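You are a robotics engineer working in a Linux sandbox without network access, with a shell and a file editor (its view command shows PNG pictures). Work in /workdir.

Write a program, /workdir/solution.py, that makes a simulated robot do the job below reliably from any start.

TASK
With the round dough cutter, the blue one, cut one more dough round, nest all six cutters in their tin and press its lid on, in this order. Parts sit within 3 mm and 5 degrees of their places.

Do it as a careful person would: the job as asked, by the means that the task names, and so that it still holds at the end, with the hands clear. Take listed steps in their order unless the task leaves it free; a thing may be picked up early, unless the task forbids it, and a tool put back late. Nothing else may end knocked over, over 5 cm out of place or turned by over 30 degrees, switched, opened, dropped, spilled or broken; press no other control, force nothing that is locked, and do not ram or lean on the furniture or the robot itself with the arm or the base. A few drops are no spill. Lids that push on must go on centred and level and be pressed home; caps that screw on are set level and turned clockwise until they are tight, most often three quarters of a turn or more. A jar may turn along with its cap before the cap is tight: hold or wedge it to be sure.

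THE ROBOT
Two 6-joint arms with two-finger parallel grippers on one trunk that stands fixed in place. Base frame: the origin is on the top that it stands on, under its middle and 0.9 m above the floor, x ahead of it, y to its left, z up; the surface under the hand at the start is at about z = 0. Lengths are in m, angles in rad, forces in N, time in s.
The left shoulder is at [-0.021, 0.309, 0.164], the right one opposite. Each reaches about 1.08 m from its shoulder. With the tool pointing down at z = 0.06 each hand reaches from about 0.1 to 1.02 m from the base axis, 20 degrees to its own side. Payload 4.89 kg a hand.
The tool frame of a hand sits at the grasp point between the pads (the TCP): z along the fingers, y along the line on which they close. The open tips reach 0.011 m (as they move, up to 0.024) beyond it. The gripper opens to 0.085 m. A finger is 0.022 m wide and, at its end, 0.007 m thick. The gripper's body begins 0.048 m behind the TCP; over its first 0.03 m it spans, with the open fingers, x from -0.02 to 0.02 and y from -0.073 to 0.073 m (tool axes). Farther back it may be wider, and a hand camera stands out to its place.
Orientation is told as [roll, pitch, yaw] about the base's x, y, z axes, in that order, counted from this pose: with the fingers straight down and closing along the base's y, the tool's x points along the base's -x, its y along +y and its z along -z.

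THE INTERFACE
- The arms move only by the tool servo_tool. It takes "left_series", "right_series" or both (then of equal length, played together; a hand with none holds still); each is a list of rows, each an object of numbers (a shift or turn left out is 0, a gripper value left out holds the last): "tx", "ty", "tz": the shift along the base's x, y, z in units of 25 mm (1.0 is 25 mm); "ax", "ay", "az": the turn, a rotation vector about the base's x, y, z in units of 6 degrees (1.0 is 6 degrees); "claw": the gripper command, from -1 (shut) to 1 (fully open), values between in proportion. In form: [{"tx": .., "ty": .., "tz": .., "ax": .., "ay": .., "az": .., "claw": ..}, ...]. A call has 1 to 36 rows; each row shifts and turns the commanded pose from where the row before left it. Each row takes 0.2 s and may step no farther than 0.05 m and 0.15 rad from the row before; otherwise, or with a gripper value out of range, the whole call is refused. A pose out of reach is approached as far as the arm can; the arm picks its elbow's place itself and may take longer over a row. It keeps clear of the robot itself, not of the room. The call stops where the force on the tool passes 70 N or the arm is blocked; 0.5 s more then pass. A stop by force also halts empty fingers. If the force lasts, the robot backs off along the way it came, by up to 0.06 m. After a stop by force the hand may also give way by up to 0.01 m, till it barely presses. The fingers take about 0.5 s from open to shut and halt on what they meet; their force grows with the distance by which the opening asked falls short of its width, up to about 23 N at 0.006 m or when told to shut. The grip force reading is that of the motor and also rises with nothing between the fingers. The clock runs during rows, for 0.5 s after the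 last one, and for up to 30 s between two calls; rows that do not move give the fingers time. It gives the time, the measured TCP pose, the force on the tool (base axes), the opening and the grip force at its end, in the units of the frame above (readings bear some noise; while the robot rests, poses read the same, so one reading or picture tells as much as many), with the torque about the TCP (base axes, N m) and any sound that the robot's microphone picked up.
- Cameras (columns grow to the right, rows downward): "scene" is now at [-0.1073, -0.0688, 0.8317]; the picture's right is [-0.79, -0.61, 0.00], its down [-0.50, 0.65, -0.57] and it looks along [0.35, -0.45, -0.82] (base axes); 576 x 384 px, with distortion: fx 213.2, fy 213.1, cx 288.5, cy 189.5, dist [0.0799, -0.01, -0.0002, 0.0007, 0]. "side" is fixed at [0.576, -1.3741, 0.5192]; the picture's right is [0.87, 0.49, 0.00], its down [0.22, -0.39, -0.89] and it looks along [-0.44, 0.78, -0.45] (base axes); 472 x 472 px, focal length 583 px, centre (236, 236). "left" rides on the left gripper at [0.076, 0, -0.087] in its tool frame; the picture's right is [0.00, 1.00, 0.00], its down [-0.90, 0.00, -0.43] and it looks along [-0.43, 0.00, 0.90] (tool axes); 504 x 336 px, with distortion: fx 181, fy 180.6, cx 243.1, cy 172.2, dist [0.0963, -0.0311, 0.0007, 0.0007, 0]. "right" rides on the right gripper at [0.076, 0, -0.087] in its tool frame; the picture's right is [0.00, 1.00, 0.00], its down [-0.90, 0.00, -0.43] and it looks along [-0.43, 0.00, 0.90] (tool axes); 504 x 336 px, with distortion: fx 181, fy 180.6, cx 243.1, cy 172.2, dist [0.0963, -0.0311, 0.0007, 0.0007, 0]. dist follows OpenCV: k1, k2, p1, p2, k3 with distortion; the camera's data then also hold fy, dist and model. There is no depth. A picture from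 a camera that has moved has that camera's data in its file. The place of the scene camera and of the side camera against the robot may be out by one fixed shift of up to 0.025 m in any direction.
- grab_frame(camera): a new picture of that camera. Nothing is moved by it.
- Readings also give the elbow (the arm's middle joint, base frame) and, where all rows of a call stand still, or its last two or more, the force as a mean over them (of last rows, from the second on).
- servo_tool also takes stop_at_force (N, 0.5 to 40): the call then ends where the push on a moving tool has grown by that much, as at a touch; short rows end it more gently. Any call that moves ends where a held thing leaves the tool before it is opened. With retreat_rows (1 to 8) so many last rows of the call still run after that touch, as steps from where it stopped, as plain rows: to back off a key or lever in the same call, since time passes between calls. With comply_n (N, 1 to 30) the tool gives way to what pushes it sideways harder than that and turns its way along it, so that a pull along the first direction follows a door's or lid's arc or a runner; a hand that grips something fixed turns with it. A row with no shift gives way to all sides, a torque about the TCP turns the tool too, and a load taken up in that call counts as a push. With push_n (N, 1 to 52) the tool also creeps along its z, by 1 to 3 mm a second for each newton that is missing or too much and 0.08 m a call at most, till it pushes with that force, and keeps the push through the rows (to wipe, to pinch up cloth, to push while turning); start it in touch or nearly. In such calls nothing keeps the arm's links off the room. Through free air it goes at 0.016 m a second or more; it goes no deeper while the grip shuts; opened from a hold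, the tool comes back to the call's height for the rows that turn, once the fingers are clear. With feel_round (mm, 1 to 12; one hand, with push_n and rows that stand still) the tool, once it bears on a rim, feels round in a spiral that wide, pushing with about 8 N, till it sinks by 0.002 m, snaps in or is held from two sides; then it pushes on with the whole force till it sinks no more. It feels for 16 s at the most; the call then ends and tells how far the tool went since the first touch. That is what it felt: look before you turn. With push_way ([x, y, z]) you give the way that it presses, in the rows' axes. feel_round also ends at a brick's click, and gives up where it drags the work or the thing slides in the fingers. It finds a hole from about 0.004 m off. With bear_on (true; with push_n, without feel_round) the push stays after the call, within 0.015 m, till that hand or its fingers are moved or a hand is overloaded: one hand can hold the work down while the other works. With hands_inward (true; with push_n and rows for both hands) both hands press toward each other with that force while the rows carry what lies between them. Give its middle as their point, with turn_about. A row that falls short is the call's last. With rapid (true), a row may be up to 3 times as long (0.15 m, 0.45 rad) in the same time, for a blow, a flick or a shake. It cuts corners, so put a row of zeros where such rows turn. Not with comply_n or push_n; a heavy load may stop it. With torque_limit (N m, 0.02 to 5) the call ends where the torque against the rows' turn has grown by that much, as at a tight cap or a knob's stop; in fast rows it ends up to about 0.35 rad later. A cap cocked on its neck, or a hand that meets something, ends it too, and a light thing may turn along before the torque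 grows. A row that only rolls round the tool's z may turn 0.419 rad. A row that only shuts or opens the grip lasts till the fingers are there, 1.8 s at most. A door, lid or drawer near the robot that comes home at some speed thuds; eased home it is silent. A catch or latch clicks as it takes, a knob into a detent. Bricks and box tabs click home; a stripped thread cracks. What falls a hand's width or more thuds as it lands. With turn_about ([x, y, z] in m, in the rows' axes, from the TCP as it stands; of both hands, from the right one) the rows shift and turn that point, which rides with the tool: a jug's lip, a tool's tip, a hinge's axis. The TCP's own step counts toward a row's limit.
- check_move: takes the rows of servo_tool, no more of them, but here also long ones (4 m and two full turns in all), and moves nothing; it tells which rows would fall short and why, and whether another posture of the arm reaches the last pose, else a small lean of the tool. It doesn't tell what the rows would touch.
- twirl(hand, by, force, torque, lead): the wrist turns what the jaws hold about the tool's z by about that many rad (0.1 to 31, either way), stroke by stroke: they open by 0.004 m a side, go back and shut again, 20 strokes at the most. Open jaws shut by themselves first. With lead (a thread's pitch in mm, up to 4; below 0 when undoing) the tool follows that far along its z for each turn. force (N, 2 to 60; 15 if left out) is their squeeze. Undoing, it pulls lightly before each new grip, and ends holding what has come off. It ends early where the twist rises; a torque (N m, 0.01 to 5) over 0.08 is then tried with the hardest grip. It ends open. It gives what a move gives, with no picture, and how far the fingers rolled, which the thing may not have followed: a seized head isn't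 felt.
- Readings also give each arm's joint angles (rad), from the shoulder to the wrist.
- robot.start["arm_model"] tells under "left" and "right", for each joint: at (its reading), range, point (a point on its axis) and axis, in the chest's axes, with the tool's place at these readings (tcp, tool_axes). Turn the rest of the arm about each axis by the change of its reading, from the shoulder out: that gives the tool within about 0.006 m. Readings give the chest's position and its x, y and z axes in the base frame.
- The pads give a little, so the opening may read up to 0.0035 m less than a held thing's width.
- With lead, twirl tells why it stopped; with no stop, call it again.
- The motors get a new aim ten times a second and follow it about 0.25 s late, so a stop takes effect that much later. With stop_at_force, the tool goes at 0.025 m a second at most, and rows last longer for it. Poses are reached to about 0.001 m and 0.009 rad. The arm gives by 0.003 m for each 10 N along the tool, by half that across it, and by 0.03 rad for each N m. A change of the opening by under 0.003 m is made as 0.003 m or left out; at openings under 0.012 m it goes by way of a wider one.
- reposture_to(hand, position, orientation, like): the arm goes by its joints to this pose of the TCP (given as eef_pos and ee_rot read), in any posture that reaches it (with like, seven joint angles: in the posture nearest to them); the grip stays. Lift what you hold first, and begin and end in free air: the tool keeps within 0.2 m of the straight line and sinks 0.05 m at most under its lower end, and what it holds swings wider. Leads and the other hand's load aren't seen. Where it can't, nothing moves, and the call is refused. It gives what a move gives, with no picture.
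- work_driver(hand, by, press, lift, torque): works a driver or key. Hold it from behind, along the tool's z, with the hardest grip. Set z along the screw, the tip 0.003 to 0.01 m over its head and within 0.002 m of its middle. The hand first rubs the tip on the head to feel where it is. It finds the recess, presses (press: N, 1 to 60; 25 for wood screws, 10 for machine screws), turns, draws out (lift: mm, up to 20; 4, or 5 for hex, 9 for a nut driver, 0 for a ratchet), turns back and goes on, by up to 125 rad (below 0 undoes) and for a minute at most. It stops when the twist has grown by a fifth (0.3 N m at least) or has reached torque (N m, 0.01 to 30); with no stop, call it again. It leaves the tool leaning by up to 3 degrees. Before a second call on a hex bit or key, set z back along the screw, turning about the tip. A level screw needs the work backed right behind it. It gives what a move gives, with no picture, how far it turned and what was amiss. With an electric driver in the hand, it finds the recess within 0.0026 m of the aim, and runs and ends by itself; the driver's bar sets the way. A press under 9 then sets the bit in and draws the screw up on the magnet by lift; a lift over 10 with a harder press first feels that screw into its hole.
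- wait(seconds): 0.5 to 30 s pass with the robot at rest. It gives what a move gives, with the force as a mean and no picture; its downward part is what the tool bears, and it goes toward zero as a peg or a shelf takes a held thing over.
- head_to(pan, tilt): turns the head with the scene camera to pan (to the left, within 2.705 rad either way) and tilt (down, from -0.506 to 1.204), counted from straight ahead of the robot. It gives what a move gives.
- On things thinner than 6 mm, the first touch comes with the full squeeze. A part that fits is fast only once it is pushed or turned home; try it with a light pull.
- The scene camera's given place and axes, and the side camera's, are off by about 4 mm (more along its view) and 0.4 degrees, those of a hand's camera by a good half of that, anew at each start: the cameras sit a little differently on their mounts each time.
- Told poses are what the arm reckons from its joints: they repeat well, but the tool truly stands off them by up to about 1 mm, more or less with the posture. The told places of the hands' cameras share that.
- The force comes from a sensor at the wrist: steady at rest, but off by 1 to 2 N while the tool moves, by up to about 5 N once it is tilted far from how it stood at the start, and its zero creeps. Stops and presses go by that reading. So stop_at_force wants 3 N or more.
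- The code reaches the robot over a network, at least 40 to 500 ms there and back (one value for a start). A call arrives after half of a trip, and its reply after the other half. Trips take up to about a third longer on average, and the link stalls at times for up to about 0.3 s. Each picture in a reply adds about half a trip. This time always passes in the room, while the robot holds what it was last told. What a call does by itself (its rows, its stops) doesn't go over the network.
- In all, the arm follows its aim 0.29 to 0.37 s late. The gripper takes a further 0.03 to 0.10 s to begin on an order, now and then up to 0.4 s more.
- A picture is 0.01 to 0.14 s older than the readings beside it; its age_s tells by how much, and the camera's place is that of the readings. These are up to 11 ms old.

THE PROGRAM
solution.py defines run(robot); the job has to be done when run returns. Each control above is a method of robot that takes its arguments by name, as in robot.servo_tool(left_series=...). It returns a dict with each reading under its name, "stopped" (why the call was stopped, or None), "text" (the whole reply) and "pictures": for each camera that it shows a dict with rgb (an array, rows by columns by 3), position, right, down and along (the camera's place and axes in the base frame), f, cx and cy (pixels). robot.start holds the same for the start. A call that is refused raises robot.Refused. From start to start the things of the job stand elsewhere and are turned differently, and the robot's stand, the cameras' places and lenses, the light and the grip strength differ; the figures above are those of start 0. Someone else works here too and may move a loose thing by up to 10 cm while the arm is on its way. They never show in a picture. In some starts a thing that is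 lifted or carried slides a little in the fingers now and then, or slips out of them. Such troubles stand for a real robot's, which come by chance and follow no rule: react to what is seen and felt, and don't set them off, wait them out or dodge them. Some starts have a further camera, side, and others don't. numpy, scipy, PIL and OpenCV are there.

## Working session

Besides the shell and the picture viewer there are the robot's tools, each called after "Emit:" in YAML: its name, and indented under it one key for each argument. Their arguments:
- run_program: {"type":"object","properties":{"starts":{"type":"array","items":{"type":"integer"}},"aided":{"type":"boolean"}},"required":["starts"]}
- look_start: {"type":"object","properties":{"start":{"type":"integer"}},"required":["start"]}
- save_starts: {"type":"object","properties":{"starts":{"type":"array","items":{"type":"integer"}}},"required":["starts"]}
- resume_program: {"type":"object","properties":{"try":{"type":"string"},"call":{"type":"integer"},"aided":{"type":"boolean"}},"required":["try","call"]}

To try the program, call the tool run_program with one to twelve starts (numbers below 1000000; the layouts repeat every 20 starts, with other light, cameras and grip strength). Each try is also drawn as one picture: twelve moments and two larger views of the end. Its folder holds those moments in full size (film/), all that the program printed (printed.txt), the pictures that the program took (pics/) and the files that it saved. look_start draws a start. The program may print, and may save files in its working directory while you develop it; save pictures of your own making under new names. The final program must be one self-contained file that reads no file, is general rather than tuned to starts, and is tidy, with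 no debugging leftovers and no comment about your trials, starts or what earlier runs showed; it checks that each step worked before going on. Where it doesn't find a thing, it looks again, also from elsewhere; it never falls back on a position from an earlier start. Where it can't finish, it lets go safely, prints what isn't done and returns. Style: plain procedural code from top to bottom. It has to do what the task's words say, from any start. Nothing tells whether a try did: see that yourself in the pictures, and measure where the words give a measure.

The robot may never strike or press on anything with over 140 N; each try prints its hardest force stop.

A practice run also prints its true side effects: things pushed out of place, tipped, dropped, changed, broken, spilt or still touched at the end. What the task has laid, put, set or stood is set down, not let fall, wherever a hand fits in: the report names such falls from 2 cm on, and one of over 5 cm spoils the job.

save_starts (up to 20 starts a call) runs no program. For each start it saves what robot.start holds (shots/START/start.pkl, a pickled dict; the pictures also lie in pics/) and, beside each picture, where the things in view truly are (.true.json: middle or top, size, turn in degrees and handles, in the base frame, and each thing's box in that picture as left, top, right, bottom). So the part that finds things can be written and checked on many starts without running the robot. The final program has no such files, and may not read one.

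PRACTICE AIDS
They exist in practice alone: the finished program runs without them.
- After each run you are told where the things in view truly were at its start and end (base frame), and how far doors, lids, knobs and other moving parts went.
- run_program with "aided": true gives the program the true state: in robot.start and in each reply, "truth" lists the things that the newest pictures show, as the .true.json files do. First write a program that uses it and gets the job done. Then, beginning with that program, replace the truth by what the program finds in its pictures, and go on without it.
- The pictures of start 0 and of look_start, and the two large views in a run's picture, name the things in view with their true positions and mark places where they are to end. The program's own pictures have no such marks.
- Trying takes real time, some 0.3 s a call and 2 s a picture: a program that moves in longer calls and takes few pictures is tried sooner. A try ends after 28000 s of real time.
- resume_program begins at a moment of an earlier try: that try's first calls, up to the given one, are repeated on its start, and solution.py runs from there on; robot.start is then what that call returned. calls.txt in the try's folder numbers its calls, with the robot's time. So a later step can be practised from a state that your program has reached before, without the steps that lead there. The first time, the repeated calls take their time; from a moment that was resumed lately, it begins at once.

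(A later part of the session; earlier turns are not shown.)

```bash
cd /workdir; for f in runs/014*/printed.txt; do echo == $f; cut -c1-200 $f; done
```

```text
== runs/014_start1/printed.txt
   giant h0 rel [  1.1 -52.4  -5. ] tilt 1 w 0.0036 F [-0.3, -0.1, -1.2]
   giant h1 rel [  1.2 -51.9  -5.3] tilt 0 w 0.0036 F [0.4, -0.3, 0.1]
   giant h2 rel [ -0.5 -51.7  -4.6] tilt 0 w 0.0036 F [0.4, 0.2, 0.1]
RESULT giant {'giant': [0.0, 0.0]} 0 [ 0.182 -0.681  0.022]
   wide h0 rel [  0.8 -43.7  -3.8] tilt 1 w 0.0036 F [0.1, -0.2, -0.3]
   wide h1 rel [ -0.8 -44.   -4.2] tilt 1 w 0.0036 F [0.3, -0.4, 0.4]
   wide h2 rel [  0.7 -44.4  -4.4] tilt 0 w 0.0036 F [0.3, -0.2, 0.3]
RESULT wide {'giant': [0.0, 0.0], 'wide': [-1.0, 1.0]} 0 [ 0.182 -0.681  0.022]
   tiny h0 rel [ 1.5 -0.6  7.2] tilt 0 w 0.0325 F [0.2, 0.2, -0.2]
   tiny h1 rel [ 1.5 -0.9  6.9] tilt 0 w 0.0325 F [1.6, -0.3, 0.6]
   tiny h2 rel [0.9 0.  7.3] tilt 0 w 0.0325 F [0.0, 0.0, 0.5]
RESULT tiny {'giant': [0.0, 0.0], 'wide': [-1.0, 1.0], 'tiny': [0.0, -1.0]} 0 [ 0.182 -0.681  0.022]
   small h0 rel [ 0.5 -0.2  6. ] tilt 0 w 0.0464 F [0.0, -0.9, -0.9]
   small h1 rel [ 0.1 -0.2  6.5] tilt 0 w 0.0464 F [0.4, 0.0, 0.5]
   small h2 rel [-0.3 -0.4  6.5] tilt 0 w 0.0464 F [0.5, 0.8, 1.7]
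RESULT small {'giant': [0.0, 0.0], 'wide': [-1.0, 1.0], 'tiny': [0.0, -1.0], 'small': [0.0, 0.0]} 0 [ 0.182 -0.681  0.022]
   large h0 rel [-0.  -1.  -5.2] tilt 0 w 0.0739 F [0.0, -0.3, -0.4]
   large h1 rel [ 0.8 -0.3 -4.5] tilt 1 w 0.0739 F [0.3, -1.2, 0.3]
   large h2 rel [ 1.  -0.2 -5.1] tilt 1 w 0.0739 F [0.1, 0.3, -0.1]
RESULT large {'giant': [0.0, 0.0], 'wide': [-1.0, 1.0], 'tiny': [0.0, -1.0], 'small': [0.0, 0.0], 'large': [0.0, -2.0]} 0 [ 0.182 -0.681  0.022]
{'name': 'cutter tin lid', 'centre': [0.182, -0.681, 0.068], 'size': [0.131, 0.131, 0.038], 'yaw': 140.0, 'tilt': 0, 'foot_top_z': [0.049, 0.088]}
 t 113.2 p [0.1817, -0.681, 0.0752] r [-0.003, -0.009, -1.134] F [1.5, -1.0, -0.9] w 0.0276 stopped in row 1 (right hand): the force on the tool changed by as much as was asked; the commanded pose now
      >> heard: snap
 t 115.5 p [0.1817, -0.6814, 0.0752] r [-0.003, -0.009, -1.132] F [1.1, 2.8, 15.1] w 0.0276 
 t 117.9 p [0.1816, -0.6817, 0.0749] r [-0.003, -0.012, -1.133] F [0.2, 1.7, 25.7] w 0.0276 
 t 120.2 p [0.1817, -0.6821, 0.0745] r [-0.005, -0.014, -1.134] F [0.5, 3.9, 33.5] w 0.0276 
 t 122.5 p [0.1819, -0.6828, 0.0698] r [-0.003, -0.014, -1.134] F [1.8, 4.8, 44.5] w 0.0276 
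{'name': 'cutter tin lid', 'centre': [0.182, -0.683, 0.053], 'size': [0.131, 0.131, 0.038], 'yaw': 140.0, 'tilt': 0, 'foot_top_z': [0.034, 0.072]}
grip t 125.4 p [0.1819, -0.6832, 0.0699] r [-0.003, -0.014, -1.134] F [1.3, -0.2, -0.2] w 0.05 
 t 126.5 p [0.1814, -0.6782, 0.1085] r [-0.002, 0.003, -1.134] F [-0.3, -0.4, 0.5] w 0.05 
 t 127.6 p [0.2042, -0.727, 0.1093] r [0.002, 0.269, -1.133] F [0.4, 0.3, 0.5] w 0.0851 
{'name': 'cutter tin lid', 'centre': [0.182, -0.683, 0.053], 'size': [0.131, 0.131, 0.038], 'yaw': 140.0, 'tilt': 0, 'foot_top_z': [0.034, 0.072]} {'name': 'cutter tin', 'centre': [0.182, -0.683, 0.02
== runs/014_start13/printed.txt
   giant h0 rel [ -1.  -51.5  -4.8] tilt 1 w 0.0034 F [-0.1, 0.5, -0.5]
   giant h1 rel [ -1.5 -52.2  -5.9] tilt 1 w 0.0034 F [-0.4, 0.1, -0.2]
   giant h2 rel [ -1.  -51.8  -6.2] tilt 0 w 0.0034 F [0.0, 0.2, 0.1]
RESULT giant {'giant': [0.0, 1.0]} 0 [ 0.189 -0.589  0.022]
   wide h0 rel [ -1.5 -43.3  -2.9] tilt 0 w 0.0042 F [-0.3, 0.2, -0.5]
   wide h1 rel [ -1.  -43.6  -2.4] tilt 1 w 0.0042 F [0.6, -0.3, -0.2]
   wide h2 rel [ -0.9 -43.1  -2.7] tilt 1 w 0.0042 F [0.0, -0.1, 0.0]
RESULT wide {'giant': [0.0, 1.0], 'wide': [0.0, 2.0]} 0 [ 0.189 -0.589  0.022]
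   tiny h0 rel [1.  0.4 6.4] tilt 0 w 0.0323 F [0.4, -0.5, -0.7]
   tiny h1 rel [1.1 0.6 6.1] tilt 1 w 0.0323 F [0.8, -0.7, 0.1]
   tiny h2 rel [1.  0.5 6.2] tilt 0 w 0.0323 F [0.7, -0.2, 2.1]
RESULT tiny {'giant': [0.0, 1.0], 'wide': [0.0, 2.0], 'tiny': [1.0, 0.0]} 0 [ 0.189 -0.589  0.022]
   small h0 rel [0.1 0.7 6.2] tilt 1 w 0.0464 F [0.6, -0.9, -0.2]
   small h1 rel [1.1 0.6 7. ] tilt 0 w 0.0464 F [0.8, -0.1, -0.1]
   small h2 rel [1.1 0.4 6.8] tilt 0 w 0.0464 F [0.8, 0.4, 3.1]
RESULT small {'giant': [0.0, 1.0], 'wide': [0.0, 2.0], 'tiny': [1.0, 0.0], 'small': [1.0, 0.0]} 0 [ 0.189 -0.589  0.022]
   large h0 rel [-0.7  0.3 -5.5] tilt 0 w 0.0741 F [0.1, -0.4, 0.2]
   large h1 rel [-0.1  0.2 -5. ] tilt 0 w 0.0741 F [0.5, -1.3, 0.0]
   large h2 rel [ 0.1  0.2 -5.4] tilt 0 w 0.0741 F [0.7, -1.0, 0.2]
RESULT large {'giant': [0.0, 1.0], 'wide': [0.0, 2.0], 'tiny': [1.0, 0.0], 'small': [1.0, 0.0], 'large': [1.0, 0.0]} 0 [ 0.189 -0.589  0.022]
{'name': 'cutter tin lid', 'centre': [0.189, -0.588, 0.068], 'size': [0.131, 0.131, 0.038], 'yaw': -140.0, 'tilt': 0, 'foot_top_z': [0.049, 0.088]}
 t 113.3 p [0.1914, -0.5922, 0.0761] r [-0.002, 0.164, -0.915] F [0.7, -1.0, 1.5] w 0.0277 stopped in row 1 (right hand): the force on the tool changed by as much as was asked; the commanded pose now 
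 t 115.5 p [0.1911, -0.5925, 0.0758] r [-0.002, 0.162, -0.915] F [0.4, -0.8, 14.6] w 0.0277 
 t 117.8 p [0.1912, -0.5926, 0.0749] r [-0.002, 0.164, -0.915] F [-0.6, 1.1, 24.6] w 0.0277 
      >> heard: snap
 t 120.0 p [0.1913, -0.5925, 0.0717] r [-0.003, 0.157, -0.916] F [4.0, 0.2, 32.2] w 0.0277 
 t 122.3 p [0.1911, -0.5927, 0.0715] r [-0.005, 0.155, -0.918] F [2.8, 3.4, 44.3] w 0.0277 
{'name': 'cutter tin lid', 'centre': [0.189, -0.589, 0.053], 'size': [0.131, 0.131, 0.038], 'yaw': -140.0, 'tilt': 0, 'foot_top_z': [0.034, 0.072]}
grip t 125.0 p [0.1911, -0.5929, 0.0716] r [-0.005, 0.154, -0.918] F [0.5, -0.6, 0.5] w 0.0498 
 t 126.1 p [0.19, -0.5885, 0.1077] r [0.0, 0.162, -0.916] F [0.6, -0.4, 0.0] w 0.0498 
 t 127.1 p [0.2199, -0.6296, 0.11] r [-0.004, 0.27, -0.921] F [0.2, -1.0, 0.6] w 0.0851 
{'name': 'cutter tin lid', 'centre': [0.189, -0.589, 0.053], 'size': [0.131, 0.131, 0.038], 'yaw': -140.0, 'tilt': 0, 'foot_top_z': [0.034, 0.072]} {'name': 'cutter tin', 'centre': [0.189, -0.589, 0.0
== runs/014_start18/printed.txt
   giant h0 rel [  0.1 -51.1  -5.1] tilt 0 w 0.0036 F [0.4, -0.3, -0.5]
   giant h1 rel [  0.3 -51.4  -6.9] tilt 0 w 0.0036 F [-0.3, -0.3, 0.3]
   giant h2 rel [  0.9 -50.8  -6.8] tilt 1 w 0.0036 F [0.0, -0.2, -0.1]
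RESULT giant {'giant': [-1.0, 0.0]} 0 [ 0.188 -0.675  0.022]
   wide h0 rel [  0.2 -43.1  -3.8] tilt 1 w 0.0036 F [0.0, -0.6, 0.0]
   wide h1 rel [ -0.6 -43.6  -4.4] tilt 0 w 0.0036 F [-0.2, -0.4, 0.1]
   wide h2 rel [ -0.4 -43.6  -3.8] tilt 0 w 0.0036 F [-0.4, -0.2, -0.1]
RESULT wide {'giant': [-1.0, 0.0], 'wide': [0.0, -1.0]} 0 [ 0.188 -0.675  0.022]
   tiny h0 rel [-0.5  0.5  7.3] tilt 0 w 0.0323 F [-0.2, -0.6, -0.3]
   tiny h1 rel [-0.7  0.4  6.9] tilt 0 w 0.0323 F [0.3, -0.5, 0.2]
   tiny h2 rel [-0.3 -0.2  6.7] tilt 0 w 0.0323 F [-0.4, -0.2, 0.0]
RESULT tiny {'giant': [-1.0, 0.0], 'wide': [0.0, -1.0], 'tiny': [0.0, 1.0]} 0 [ 0.188 -0.675  0.022]
   small h0 rel [0.9 0.5 7.4] tilt 0 w 0.0465 F [-0.3, 0.1, -0.5]
   small h1 rel [ 1.3 -0.1  7.4] tilt 0 w 0.0465 F [0.1, -0.7, 0.4]
   small h2 rel [0.6 0.2 6.8] tilt 0 w 0.0465 F [0.0, 0.0, 0.5]
RESULT small {'giant': [-1.0, 0.0], 'wide': [0.0, -1.0], 'tiny': [0.0, 1.0], 'small': [0.0, 0.0]} 0 [ 0.188 -0.675  0.022]
   round h0 rel [ 0.1 -0.1 -2.2] tilt 0 w 0.0564 F [-0.4, -0.5, 0.0]
   round h1 rel [ 0.3  0.  -3.3] tilt 1 w 0.0564 F [0.3, -0.2, 0.4]
   round h2 rel [ 0.2  0.1 -2.6] tilt 0 w 0.0564 F [-0.4, -0.2, 0.1]
RESULT round {'giant': [3.0, -5.0], 'wide': [7.0, -11.0], 'tiny': [1.0, -3.0], 'small': [0.0, -1.0], 'round': [7.0, -10.0]} 14 [ 0.205 -0.705  0.041]
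MOVED large [ 0.109 -0.063  0.   ]
MOVED large [ 0.112 -0.005  0.   ]
MOVED large [0.065 0.056 0.   ]
   large h0 rel [-28.2  91.9 -49. ] tilt 0 w 0.0561 F [-0.5, -0.4, -0.4]
   large h1 rel [-48.3 190.4 -54. ] tilt 0 w 0.0561 F [-0.2, 0.2, 0.5]
   large h2 rel [-32.8  94.8 -22.3] tilt 0 w 0.0561 F [-0.4, 0.0, 0.3]
RESULT large {'giant': [2.0, 2.0], 'wide': [0.0, 1.0], 'tiny': [4.0, 2.0], 'small': [3.0, 3.0], 'round': [1.0, 0.0]} 0 [ 0.561 -0.903  0.022]
{'name': 'cutter tin lid', 'centre': [0.56, -0.903, 0.067], 'size': [0.131, 0.131, 0.038], 'yaw': -53.0, 'tilt': 2, 'foot_top_z': [0.045, 0.088]}
 t 165.5 p [0.5606, -0.9044, 0.0786] r [0.0, -0.007, -0.775] F [-0.4, -0.1, 0.0] w 0.0277 stopped in row 1 (right hand): the force on the tool changed by as much as was asked; the commanded pose now l
 t 168.0 p [0.5605, -0.9053, 0.0774] r [-0.002, -0.009, -0.773] F [-3.3, 3.6, 15.7] w 0.0277 
 t 170.7 p [0.5609, -0.906, 0.0748] r [-0.002, -0.014, -0.773] F [-3.2, 3.5, 23.0] w 0.0277 
 t 173.2 p [0.5618, -0.9063, 0.0696] r [-0.002, -0.012, -0.773] F [-5.2, 6.0, 34.0] w 0.0277 
      >> heard: snap
 t 175.7 p [0.5619, -0.9067, 0.0694] r [-0.002, -0.012, -0.773] F [-6.5, 7.7, 43.7] w 0.0277 
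{'name': 'cutter tin lid', 'centre': [0.56, -0.905, 0.053], 'size': [0.131, 0.131, 0.038], 'yaw': -52.0, 'tilt': 0, 'foot_top_z': [0.034, 0.072]}
grip t 178.4 p [0.5619, -0.9071, 0.0695] r [-0.002, -0.012, -0.771] F [0.2, 0.0, 0.7] w 0.0502 
 t 179.7 p [0.5592, -0.9025, 0.1018] r [0.002, 0.004, -0.771] F [-0.5, -0.1, -0.5] w 0.0502 
 t 180.9 p [0.5969, -0.939, 0.109] r [0.002, 0.26, -0.771] F [0.1, 0.4, 0.3] w 0.0851 
{'name': 'cutter tin lid', 'centre': [0.56, -0.905, 0.053], 'size': [0.131, 0.131, 0.038], 'yaw': -52.0, 'tilt': 0, 'foot_top_z': [0.034, 0.072]} {'name': 'cutter tin', 'centre': [0.56, -0.905, 0.022]
== runs/014_start2/printed.txt
   giant h0 rel [  0.2 -51.6  -4.3] tilt 0 w 0.0035 F [1.0, 0.2, -0.4]
   giant h1 rel [ -0.3 -51.1  -4.2] tilt 1 w 0.0035 F [0.3, 0.0, 0.2]
   giant h2 rel [  0.2 -50.9  -4.6] tilt 0 w 0.0035 F [0.1, 0.1, -0.1]
RESULT giant {'giant': [0.0, 0.0]} 0 [ 0.183 -0.588  0.022]
   wide h0 rel [  0.1 -43.4  -3.1] tilt 0 w 0.004 F [0.6, 0.5, 0.0]
   wide h1 rel [ -0.5 -43.2  -3.2] tilt 0 w 0.004 F [0.5, 0.3, 0.3]
   wide h2 rel [ -0.9 -43.   -3.2] tilt 0 w 0.004 F [0.1, 0.1, -0.2]
RESULT wide {'giant': [0.0, -1.0], 'wide': [0.0, -2.0]} 0 [ 0.184 -0.588  0.022]
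   tiny h0 rel [0.4 0.3 7.2] tilt 0 w 0.032 F [0.5, 0.1, 0.3]
   tiny h1 rel [-0.1  0.4  6.8] tilt 0 w 0.032 F [0.0, -0.5, 0.4]
   tiny h2 rel [-0.   0.5  6.6] tilt 0 w 0.032 F [0.2, -0.1, 0.4]
RESULT tiny {'giant': [0.0, -1.0], 'wide': [0.0, -2.0], 'tiny': [0.0, 0.0]} 0 [ 0.184 -0.588  0.022]
   small h0 rel [0.8 0.2 7.3] tilt 1 w 0.0465 F [0.9, -0.3, 0.5]
   small h1 rel [0.5 0.6 6.5] tilt 1 w 0.0465 F [0.7, 0.0, 0.3]
   small h2 rel [0.4 0.3 6.4] tilt 1 w 0.0465 F [-0.2, 0.5, 0.2]
RESULT small {'giant': [0.0, -1.0], 'wide': [1.0, -1.0], 'tiny': [0.0, 0.0], 'small': [0.0, 0.0]} 0 [ 0.184 -0.588  0.022]
   large h0 rel [ 0.5  0.  -5.3] tilt 0 w 0.074 F [0.1, -0.2, 0.0]
   large h1 rel [ 0.6  0.1 -5.1] tilt 0 w 0.074 F [-0.3, 0.5, 0.3]
   large h2 rel [ 1.  -0.1 -5.5] tilt 0 w 0.074 F [0.4, 0.0, 0.4]
RESULT large {'giant': [0.0, -1.0], 'wide': [1.0, -1.0], 'tiny': [0.0, 0.0], 'small': [0.0, 0.0], 'large': [1.0, -1.0]} 0 [ 0.184 -0.588  0.022]
{'name': 'cutter tin lid', 'centre': [0.184, -0.588, 0.069], 'size': [0.131, 0.131, 0.038], 'yaw': -89.0, 'tilt': 1, 'foot_top_z': [0.049, 0.088]}
 t 111.9 p [0.1866, -0.5919, 0.076] r [-0.007, 0.183, -0.937] F [0.0, -0.8, 1.5] w 0.028 stopped in row 1 (right hand): the force on the tool changed by as much as was asked; the commanded pose now li
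 t 114.2 p [0.1866, -0.5918, 0.0758] r [-0.007, 0.183, -0.937] F [-0.1, -0.4, 14.6] w 0.028 
 t 116.6 p [0.186, -0.5921, 0.0742] r [-0.008, 0.182, -0.937] F [1.1, 0.8, 23.4] w 0.028 
 t 119.0 p [0.186, -0.5919, 0.0708] r [-0.007, 0.18, -0.938] F [1.6, 3.7, 35.9] w 0.0275 
      >> heard: snap
 t 121.3 p [0.1858, -0.592, 0.0705] r [-0.007, 0.174, -0.937] F [1.4, 2.6, 44.9] w 0.0275 
{'name': 'cutter tin lid', 'centre': [0.184, -0.589, 0.053], 'size': [0.131, 0.131, 0.038], 'yaw': -89.0, 'tilt': 0, 'foot_top_z': [0.034, 0.072]}
grip t 123.6 p [0.1858, -0.5919, 0.0707] r [-0.007, 0.171, -0.935] F [0.3, -0.1, 0.6] w 0.05 
 t 124.8 p [0.1856, -0.588, 0.1078] r [0.002, 0.187, -0.934] F [0.5, 0.2, 0.4] w 0.05 
 t 126.0 p [0.2141, -0.6292, 0.1104] r [-0.002, 0.267, -0.935] F [0.4, -0.1, 0.8] w 0.0848 
{'name': 'cutter tin lid', 'centre': [0.184, -0.589, 0.053], 'size': [0.131, 0.131, 0.038], 'yaw': -89.0, 'tilt': 0, 'foot_top_z': [0.034, 0.072]} {'name': 'cutter tin', 'centre': [0.184, -0.589, 0.02
== runs/014_start25/printed.txt
   giant h0 rel [ -0.2 -51.8  -4.5] tilt 1 w 0.0036 F [0.9, 0.0, -0.3]
   giant h1 rel [ -0.7 -50.9  -4.8] tilt 0 w 0.0036 F [0.4, 0.0, -0.4]
   giant h2 rel [ -0.7 -51.3  -5.7] tilt 0 w 0.0036 F [0.5, 0.1, -0.3]
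RESULT giant {'giant': [1.0, 0.0]} 0 [ 0.188 -0.675  0.022]
   wide h0 rel [ -0.2 -43.8  -3.6] tilt 1 w 0.0036 F [0.4, -0.3, -0.4]
   wide h1 rel [ -0.2 -43.9  -3.8] tilt 1 w 0.0036 F [0.6, -0.2, -0.4]
   wide h2 rel [  0.2 -43.6  -4.4] tilt 1 w 0.0036 F [0.1, 0.1, -0.7]
RESULT wide {'giant': [1.0, 1.0], 'wide': [1.0, 1.0]} 0 [ 0.188 -0.676  0.022]
   tiny h0 rel [-0.6  0.5  6.9] tilt 0 w 0.0323 F [0.9, 0.5, -0.6]
   tiny h1 rel [-0.6  0.7  7.1] tilt 1 w 0.0323 F [1.2, 0.6, -0.4]
   tiny h2 rel [-1.  0.  7.] tilt 0 w 0.0323 F [0.6, 0.1, -0.6]
RESULT tiny {'giant': [1.0, 1.0], 'wide': [1.0, 1.0], 'tiny': [0.0, 1.0]} 0 [ 0.188 -0.676  0.022]
   small h0 rel [-0.1  0.6 10.4] tilt 0 w 0.046 F [0.5, -0.3, -0.3]
   small h1 rel [0.4 0.2 9.6] tilt 0 w 0.046 F [0.3, -0.1, -0.4]
   small h2 rel [-0.2  0.2  9.4] tilt 0 w 0.046 F [0.6, 0.2, -0.4]
RESULT small {'giant': [1.0, 1.0], 'wide': [0.0, 0.0], 'tiny': [0.0, 1.0], 'small': [0.0, -1.0]} 0 [ 0.188 -0.676  0.022]
   large h0 rel [-0.9  0.6 -4.1] tilt 1 w 0.0739 F [0.4, -0.1, -1.0]
   large h1 rel [-0.3  0.7 -4.6] tilt 0 w 0.0739 F [0.6, 0.2, -1.2]
   large h2 rel [ 0.   0.8 -5. ] tilt 0 w 0.0739 F [0.5, 0.5, -0.1]
RESULT large {'giant': [1.0, 1.0], 'wide': [0.0, 0.0], 'tiny': [0.0, 1.0], 'small': [0.0, -1.0], 'large': [1.0, 0.0]} 0 [ 0.188 -0.676  0.022]
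 t 109.6 p [0.0805, -0.9799, 0.0902] r [0.0, 0.002, -1.532] F [0.9, 0.4, -0.5] w 0.0 stopped in row 1 (right hand): the held thing left the tool; the commanded pose is now the measured one
{'name': 'cutter tin lid', 'centre': [0.082, -0.983, 0.019], 'size': [0.131, 0.131, 0.038], 'yaw': 172.0, 'tilt': 0, 'foot_top_z': [0.0, 0.038]}
 t 114.4 p [0.1882, -0.6759, 0.0643] r [-0.002, 0.002, -1.11] F [0.4, 0.2, 0.1] w 0.0 
 t 116.8 p [0.1881, -0.6761, 0.0582] r [0.003, 0.0, -1.11] F [-1.5, 1.5, 9.7] w 0.0 
 t 119.2 p [0.1883, -0.6768, 0.0559] r [0.0, 0.0, -1.105] F [-0.4, 3.7, 22.3] w 0.0 
 t 121.5 p [0.1884, -0.6772, 0.0559] r [0.0, 0.0, -1.103] F [-0.4, 6.7, 34.3] w 0.0 
 t 123.9 p [0.1883, -0.6778, 0.0559] r [0.0, 0.0, -1.103] F [1.4, 7.1, 45.2] w 0.0 
{'name': 'cutter tin lid', 'centre': [0.082, -0.983, 0.019], 'size': [0.131, 0.131, 0.038], 'yaw': 172.0, 'tilt': 0, 'foot_top_z': [0.0, 0.038]}
grip t 126.7 p [0.1882, -0.6787, 0.0572] r [0.002, 0.0, -1.103] F [0.1, 0.6, 3.5] w 0.0512 
 t 128.0 p [0.1881, -0.6732, 0.107] r [0.0, -0.002, -1.112] F [0.7, 0.3, -0.6] w 0.0504 
 t 129.4 p [0.2109, -0.722, 0.1095] r [0.002, 0.265, -1.103] F [0.7, -0.9, -0.2] w 0.0853 
{'name': 'cutter tin lid', 'centre': [0.082, -0.983, 0.019], 'size': [0.131, 0.131, 0.038], 'yaw': 172.0, 'tilt': 0, 'foot_top_z': [0.0, 0.038]} {'name': 'cutter tin', 'centre': [0.189, -0.678, 0.022]
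== runs/014_start4/printed.txt
   giant h0 rel [  1.3 -51.7  -4. ] tilt 1 w 0.0035 F [0.0, -0.3, -0.3]
   giant h1 rel [  1.1 -51.5  -4.3] tilt 0 w 0.0035 F [0.2, -0.1, 0.1]
   giant h2 rel [  1.8 -51.7 -11.3] tilt 1 w 0.0035 F [0.2, 0.2, 0.5]
RESULT giant {'giant': [0.0, -2.0]} 0 [ 0.185 -0.669  0.022]
MOVED wide [-0.008 -0.089  0.   ]
   wide h0 rel [  1.6 -42.7  -3. ] tilt 1 w 0.004 F [0.4, -0.1, -0.3]
   wide h1 rel [  0.7 -43.5  -2.4] tilt 1 w 0.004 F [0.3, -0.4, 0.2]
   wide h2 rel [  1.5 -43.2  -3.1] tilt 0 w 0.004 F [0.5, -0.2, 0.2]
RESULT wide {'giant': [0.0, -3.0], 'wide': [0.0, -2.0]} 0 [ 0.185 -0.669  0.022]
   tiny h0 rel [ 0.8 -0.7  6.8] tilt 0 w 0.032 F [0.2, -0.4, -0.1]
   tiny h1 rel [ 0.3 -0.8  7.2] tilt 0 w 0.032 F [0.8, -0.1, -0.2]
   tiny h2 rel [ 0.9 -0.3  6.8] tilt 0 w 0.032 F [0.3, 0.0, 0.4]
RESULT tiny {'giant': [0.0, -3.0], 'wide': [0.0, -2.0], 'tiny': [-1.0, 0.0]} 0 [ 0.185 -0.669  0.022]
   small h0 rel [ 0.1 -0.9  7.4] tilt 1 w 0.0461 F [0.6, 0.1, -0.3]
   small h1 rel [-0.5 -0.8  7.7] tilt 1 w 0.0461 F [0.4, -0.3, -0.1]
   small h2 rel [-0.  -0.8  7.3] tilt 0 w 0.0461 F [0.8, -0.3, 0.4]
RESULT small {'giant': [0.0, -3.0], 'wide': [0.0, -2.0], 'tiny': [-1.0, 0.0], 'small': [-1.0, 1.0]} 0 [ 0.185 -0.669  0.022]
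   round h0 rel [ 0.8 -0.9 -2.1] tilt 0 w 0.056 F [0.6, -0.8, -0.6]
   round h1 rel [ 0.3 -0.5 -2.2] tilt 0 w 0.056 F [0.8, 0.0, -0.3]
   round h2 rel [ 0.5 -0.7 -3. ] tilt 0 w 0.056 F [0.3, -0.2, -0.3]
RESULT round {'giant': [1.0, -3.0], 'wide': [4.0, -8.0], 'tiny': [-1.0, 1.0], 'small': [-1.0, 2.0], 'round': [3.0, -7.0]} 15 [ 0.202 -0.703  0.022]
MOVED large [ 0.106 -0.072  0.   ]
MOVED large [ 0.113 -0.028  0.   ]
MOVED large [0.069 0.046 0.   ]
   large h0 rel [  2.7 -20.4 -54.6] tilt 0 w 0.0 F [0.4, -0.2, 0.0]
LOST large {'name': 'large dough cutter', 'centre': [0.55, -0.944, 0.017], 'size': [0.079, 0.079, 0.034], 'yaw': 33.0, 'tilt': 0, 'foot_top_z': [0.0, 0.034]}
{'name': 'cutter tin lid', 'centre': [0.486, -1.024, 0.067], 'size': [0.131, 0.131, 0.038], 'yaw': 121.0, 'tilt': 0, 'foot_top_z': [0.048, 0.086]}
 t 130.5 p [0.4868, -1.0233, 0.0772] r [0.002, -0.002, -0.948] F [0.5, 0.0, 0.8] w 0.0275 stopped in row 1 (right hand): the force on the tool changed by as much as was asked; the commanded pose now l
 t 132.8 p [0.4873, -1.0237, 0.0769] r [0.002, -0.003, -0.948] F [-1.4, 3.5, 14.0] w 0.0275 
 t 135.1 p [0.4874, -1.0235, 0.0729] r [0.002, -0.007, -0.948] F [-0.7, 4.1, 21.6] w 0.0275 
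      >> heard: snap
 t 137.4 p [0.4878, -1.0239, 0.0704] r [0.0, -0.007, -0.948] F [-1.6, 5.9, 34.0] w 0.0275 
 t 139.7 p [0.488, -1.0244, 0.0702] r [0.0, -0.01, -0.948] F [-1.7, 7.1, 45.2] w 0.0275 
{'name': 'cutter tin lid', 'centre': [0.487, -1.025, 0.053], 'size': [0.131, 0.131, 0.038], 'yaw': 121.0, 'tilt': 0, 'foot_top_z': [0.034, 0.072]}
grip t 141.9 p [0.4881, -1.0244, 0.0704] r [0.0, -0.01, -0.948] F [0.1, -0.1, 0.3] w 0.0499 
 t 143.0 p [0.4862, -1.0215, 0.1004] r [-0.002, 0.005, -0.956] F [0.7, 0.1, -0.7] w 0.0499 
 t 144.1 p [0.5167, -1.0641, 0.1102] r [0.0, 0.267, -0.956] F [2.1, -0.2, -0.4] w 0.0851 
{'name': 'cutter tin lid', 'centre': [0.487, -1.025, 0.053], 'size': [0.131, 0.131, 0.038], 'yaw': 121.0, 'tilt': 0, 'foot_top_z': [0.034, 0.072]} {'name': 'cutter tin', 'centre': [0.487, -1.025, 0.02
```

```bash
cd /workdir; ls; cat lib2.py; echo ------; diff lib2.py solution.py | head -150
```

```text
gm.py
lib0.py
lib1.py
lib2.py
mont.py
ov.py
pics
pk.py
runs
shots
solution.py
srch.py
start0
truth.py
v
import math, pickle, time
import numpy as np, cv2
from scipy.spatial.transform import Rotation as Rot
class S: pass
st=S()
d=math.radians
B=np.array([0.06,-0.42])
DIA=dict(giant=.111,wide=.095,tiny=.033,small=.047,round=.061,large=.079)
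def init(robot): st.robot=robot; st.last=robot.start; st.verbose=True
def pose(h): return np.array(st.last[h+'_eef_pos']), Rot.from_euler('xyz',st.last[h+'_ee_rot'])
def brief(h,r,tag=''):
    if st.verbose or r['stopped']: print(tag,'t',r['clock'],'p',r[h+'_eef_pos'],'r',r[h+'_ee_rot'],'F',r[h+'_force'],'w',r[h+'_width'],r['stopped'] or '')
    for l in r['text'].split('\n'):
        if l.startswith(('heard','stops so')): print('      >>',l)
def servo(h,rows,tag='',**kw):
    rows=[{k:float(v) for k,v in r.items()} for r in rows]
    for i in range(0,len(rows),36):
        st.last=st.robot.servo_tool(**{h+'_series':rows[i:i+36]},**kw);brief(h,st.last,tag)
        if st.last['stopped']: break
    return st.last
def row(t,w,claw=None):
    t=np.array(t)/0.025;w=np.array(w)/d(6)
    r=dict(tx=t[0],ty=t[1],tz=t[2],ax=w[0],ay=w[1],az=w[2])
    if claw is not None: r['claw']=claw
    return r
def move(h,p,rot=None,claw=None,step=0.03,exact=False,tag='',**kw):
    for k in range(3):
        p0,r0=pose(h);t=np.array(p)-p0;w=np.zeros(3) if rot is None else (rot*r0.inv()).as_rotvec()
        if k and np.linalg.norm(t)<0.0006: break
        n=max(1,math.ceil(np.linalg.norm(t)/step),math.ceil(np.linalg.norm(w)/0.13))
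        r=servo(h,[row(t/n,w/n,claw)]*n,tag+' e%.1f'%(1e3*np.linalg.norm(t)) if k else tag,**kw)
        if r['stopped'] or not exact: break
    return st.last
def snap(cam,name):
    r=st.robot.grab_frame(camera=cam)
    pickle.dump(dict(pic=r['pictures'][cam],truth=r.get('truth'),last={k:v for k,v in st.last.items() if k not in('pictures',)}),open(f'{name}.pkl','wb'))
    return r
def find(T,name):
    for t in T:
        if t['name']==name: return t
def claw(w): return float(np.clip(w/0.085*2-1,-1,1))
def grip(h,w,n=1,tag='grip'): return servo(h,[dict(claw=claw(w))]*n,tag)
def R_(yaw,lean=0): return Rot.from_euler('z',yaw)*Rot.from_euler('y',lean)
def azim(p): return math.atan2(p[1]-B[1],p[0]-B[0])
def rad(p): return math.hypot(p[0]-B[0],p[1]-B[1])
def reach(w): return 0.0575*math.sqrt(1-((w/2-0.0057)/0.0575)**2)-0.033
def leanfor(*ps): return d(max(0,(0.25-min(rad(p) for p in ps))*250))
def tcp(tip,R,w): return np.array(tip)+R.apply([0,0,reach(w)])
def tipmove(tip,R,w,**kw): return move('right',tcp(tip,R,w),rot=R,**kw)
def arc(p,R,claw=None,step=0.04):
    p0,r0=pose('right');a0,a1=azim(p0),azim(p);n=max(1,math.ceil(np.linalg.norm(np.array(p)-p0)*1.1/step),math.ceil((R*r0.inv()).magnitude()/0.13))
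    rows=[];q0=p0;w=(R*r0.inv()).as_rotvec()/n
    for i in range(1,n+1):
        f=i/n;a=a0+f*(a1-a0);r=rad(p0)+f*(rad(p)-rad(p0));q=np.array([B[0]+r*math.cos(a),B[1]+r*math.sin(a),p0[2]+f*(p[2]-p0[2])])
        rows.append(row(q-q0,w,claw));q0=q
    return servo('right',rows)
def view(c,name,z=0.075,yaw=None):
    R=R_(azim(c) if yaw is None else yaw,d(15));o=R.apply([-0.076,0,0.087])
    arc((c[0]-o[0],c[1]-o[1],z),R,claw=1)
    return snap('right',name)['truth']
------
60a61,122
> TIP=dict(giant=.022,wide=.021,tiny=.010,small=.010,round=.020,large=.022)
> def run(robot):
>     init(robot);st.verbose=False
>     K={t['name']:np.array(t['centre']) for t in robot.start['truth']}
>     def upd(T):
>         for t in T: K[t['name']]=np.array(t['centre'])
>     arc((0.26,-0.8,0.25),R_(d(-60),d(15)));upd(snap('right','s0')['truth'])
>     upd(view(K['cutter tin'],'tin'))
>     for n,D in DIA.items():
>         N=n+' dough cutter'
>         if K[N][2]>0.02 or rad(K[N])<0.19: continue
>         for k in range(3):
>             c=K[N];upd(view(c,f'{n}_v{k}'))
>             if np.linalg.norm(K[N]-c)<0.005: break
>             print('MOVED',n,K[N]-c)
>         c=K[N];t=K['cutter tin'];h=TIP[n]
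>         if D>0.09:
>             s=D/2-0.0043;rel=d(-90);lean=0;wo=0.02;wg=0.003
>         else:
>             s=0;rel=0;lean=leanfor(c,t);wo=min(0.085,D+0.014);wg=D-(0.005 if h>0.017 else 0.001)
>         def at(c,z):
>             y=azim(c)+rel
>             return np.array([c[0]-s*math.sin(y),c[1]+s*math.cos(y),z]),R_(y,lean)
>         def held(tag):
>             T=snap('right',f'{n}_{tag}')['truth'];upd(T);p,R=pose('right')
>             print('  ',n,tag,'rel',(R_(azim(K[N])+rel).inv().apply(K[N]-p+R.apply([0,0,reach(wg)]))*1e3).round(1),'tilt',find(T,N)['tilt'],'w',st.last['right_width'],'F',st.last['right_force'])
>         p,R=at(c,0.05);tipmove(p,R,wg,claw=claw(wo),exact=True)
>         p,R=at(c,h);tipmove(p,R,wg)
>         grip('right',0)
>         p,R=at(c,h+0.049);tipmove(p,R,wg)
>         held('h0')
>         if st.last['right_width']<0.001: print('LOST',n,find(snap('right',f'{n}_lost')['truth'],N));break
>         p,R=at(t,h+0.049);arc(tcp(p,R,wg),R)
>         held('h1')
>         if st.last['right_width']<0.001: print('LOST',n,find(snap('right',f'{n}_lost')['truth'],N));break
>         t=K['cutter tin']
>         p,R=at(t,h+0.049);tipmove(p,R,wg,exact=True)
>         z=dict(giant=0.0445,wide=0.0395,large=0.0395+0.011*math.sin(lean)).get(n,h+0.0045)
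>         p,R=at(t,z);tipmove(p,R,wg)
>         held('h2')
>         grip('right',min(0.085,wg+(0.01 if s else 0.005)),2)
>         p,R=at(t,0.055);tipmove(p,R,wg)
>         T=view(t,f'{n}_p');upd(T)
>         print('RESULT',n,{m:((K[m+' dough cutter']-K['cutter tin'])[:2]*1e3).round().tolist() for m in DIA if np.linalg.norm(K[m+' dough cutter']-K['cutter tin'])<0.05},find(T,N)['tilt'],K['cutter tin'])
>     N='cutter tin lid'
>     for k in range(3):
>         c=K[N];upd(view(c,f'lid_v{k}'))
>         if np.linalg.norm(K[N]-c)<0.005: break
>     c=K[N];t=K['cutter tin'];lean=leanfor(c,t)
>     R=R_(azim(c),lean);tipmove([c[0],c[1],0.055],R,0.024,claw=claw(0.05),exact=True)
>     tipmove([c[0],c[1],0.017],R,0.024);grip('right',0,1)
>     tipmove([c[0],c[1],0.017+0.049],R,0.024);snap('right','lid_h0')
>     R=R_(azim(t),lean);arc(tcp([t[0],t[1],0.066],R,0.024),R);tipmove([t[0],t[1],0.066],R,0.024,exact=True)
>     T=snap('right','lid_h1')['truth'];print(find(T,N))
>     st.verbose=True
>     tipmove([t[0],t[1],0.040],R,0.024,stop_at_force=8)
>     for f in (15,25,35,45):
>         servo('right',[row([0,0,0],[0,0,0])]*8,push_n=f)
>     T=snap('right','lid_h2')['truth'];print(find(T,N))
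>     grip('right',0.05,2)
>     tipmove([t[0],t[1],0.1],R,0.024)
>     T=view(t,'lid_p',z=0.11);print(find(T,N),find(T,'cutter tin'))
```

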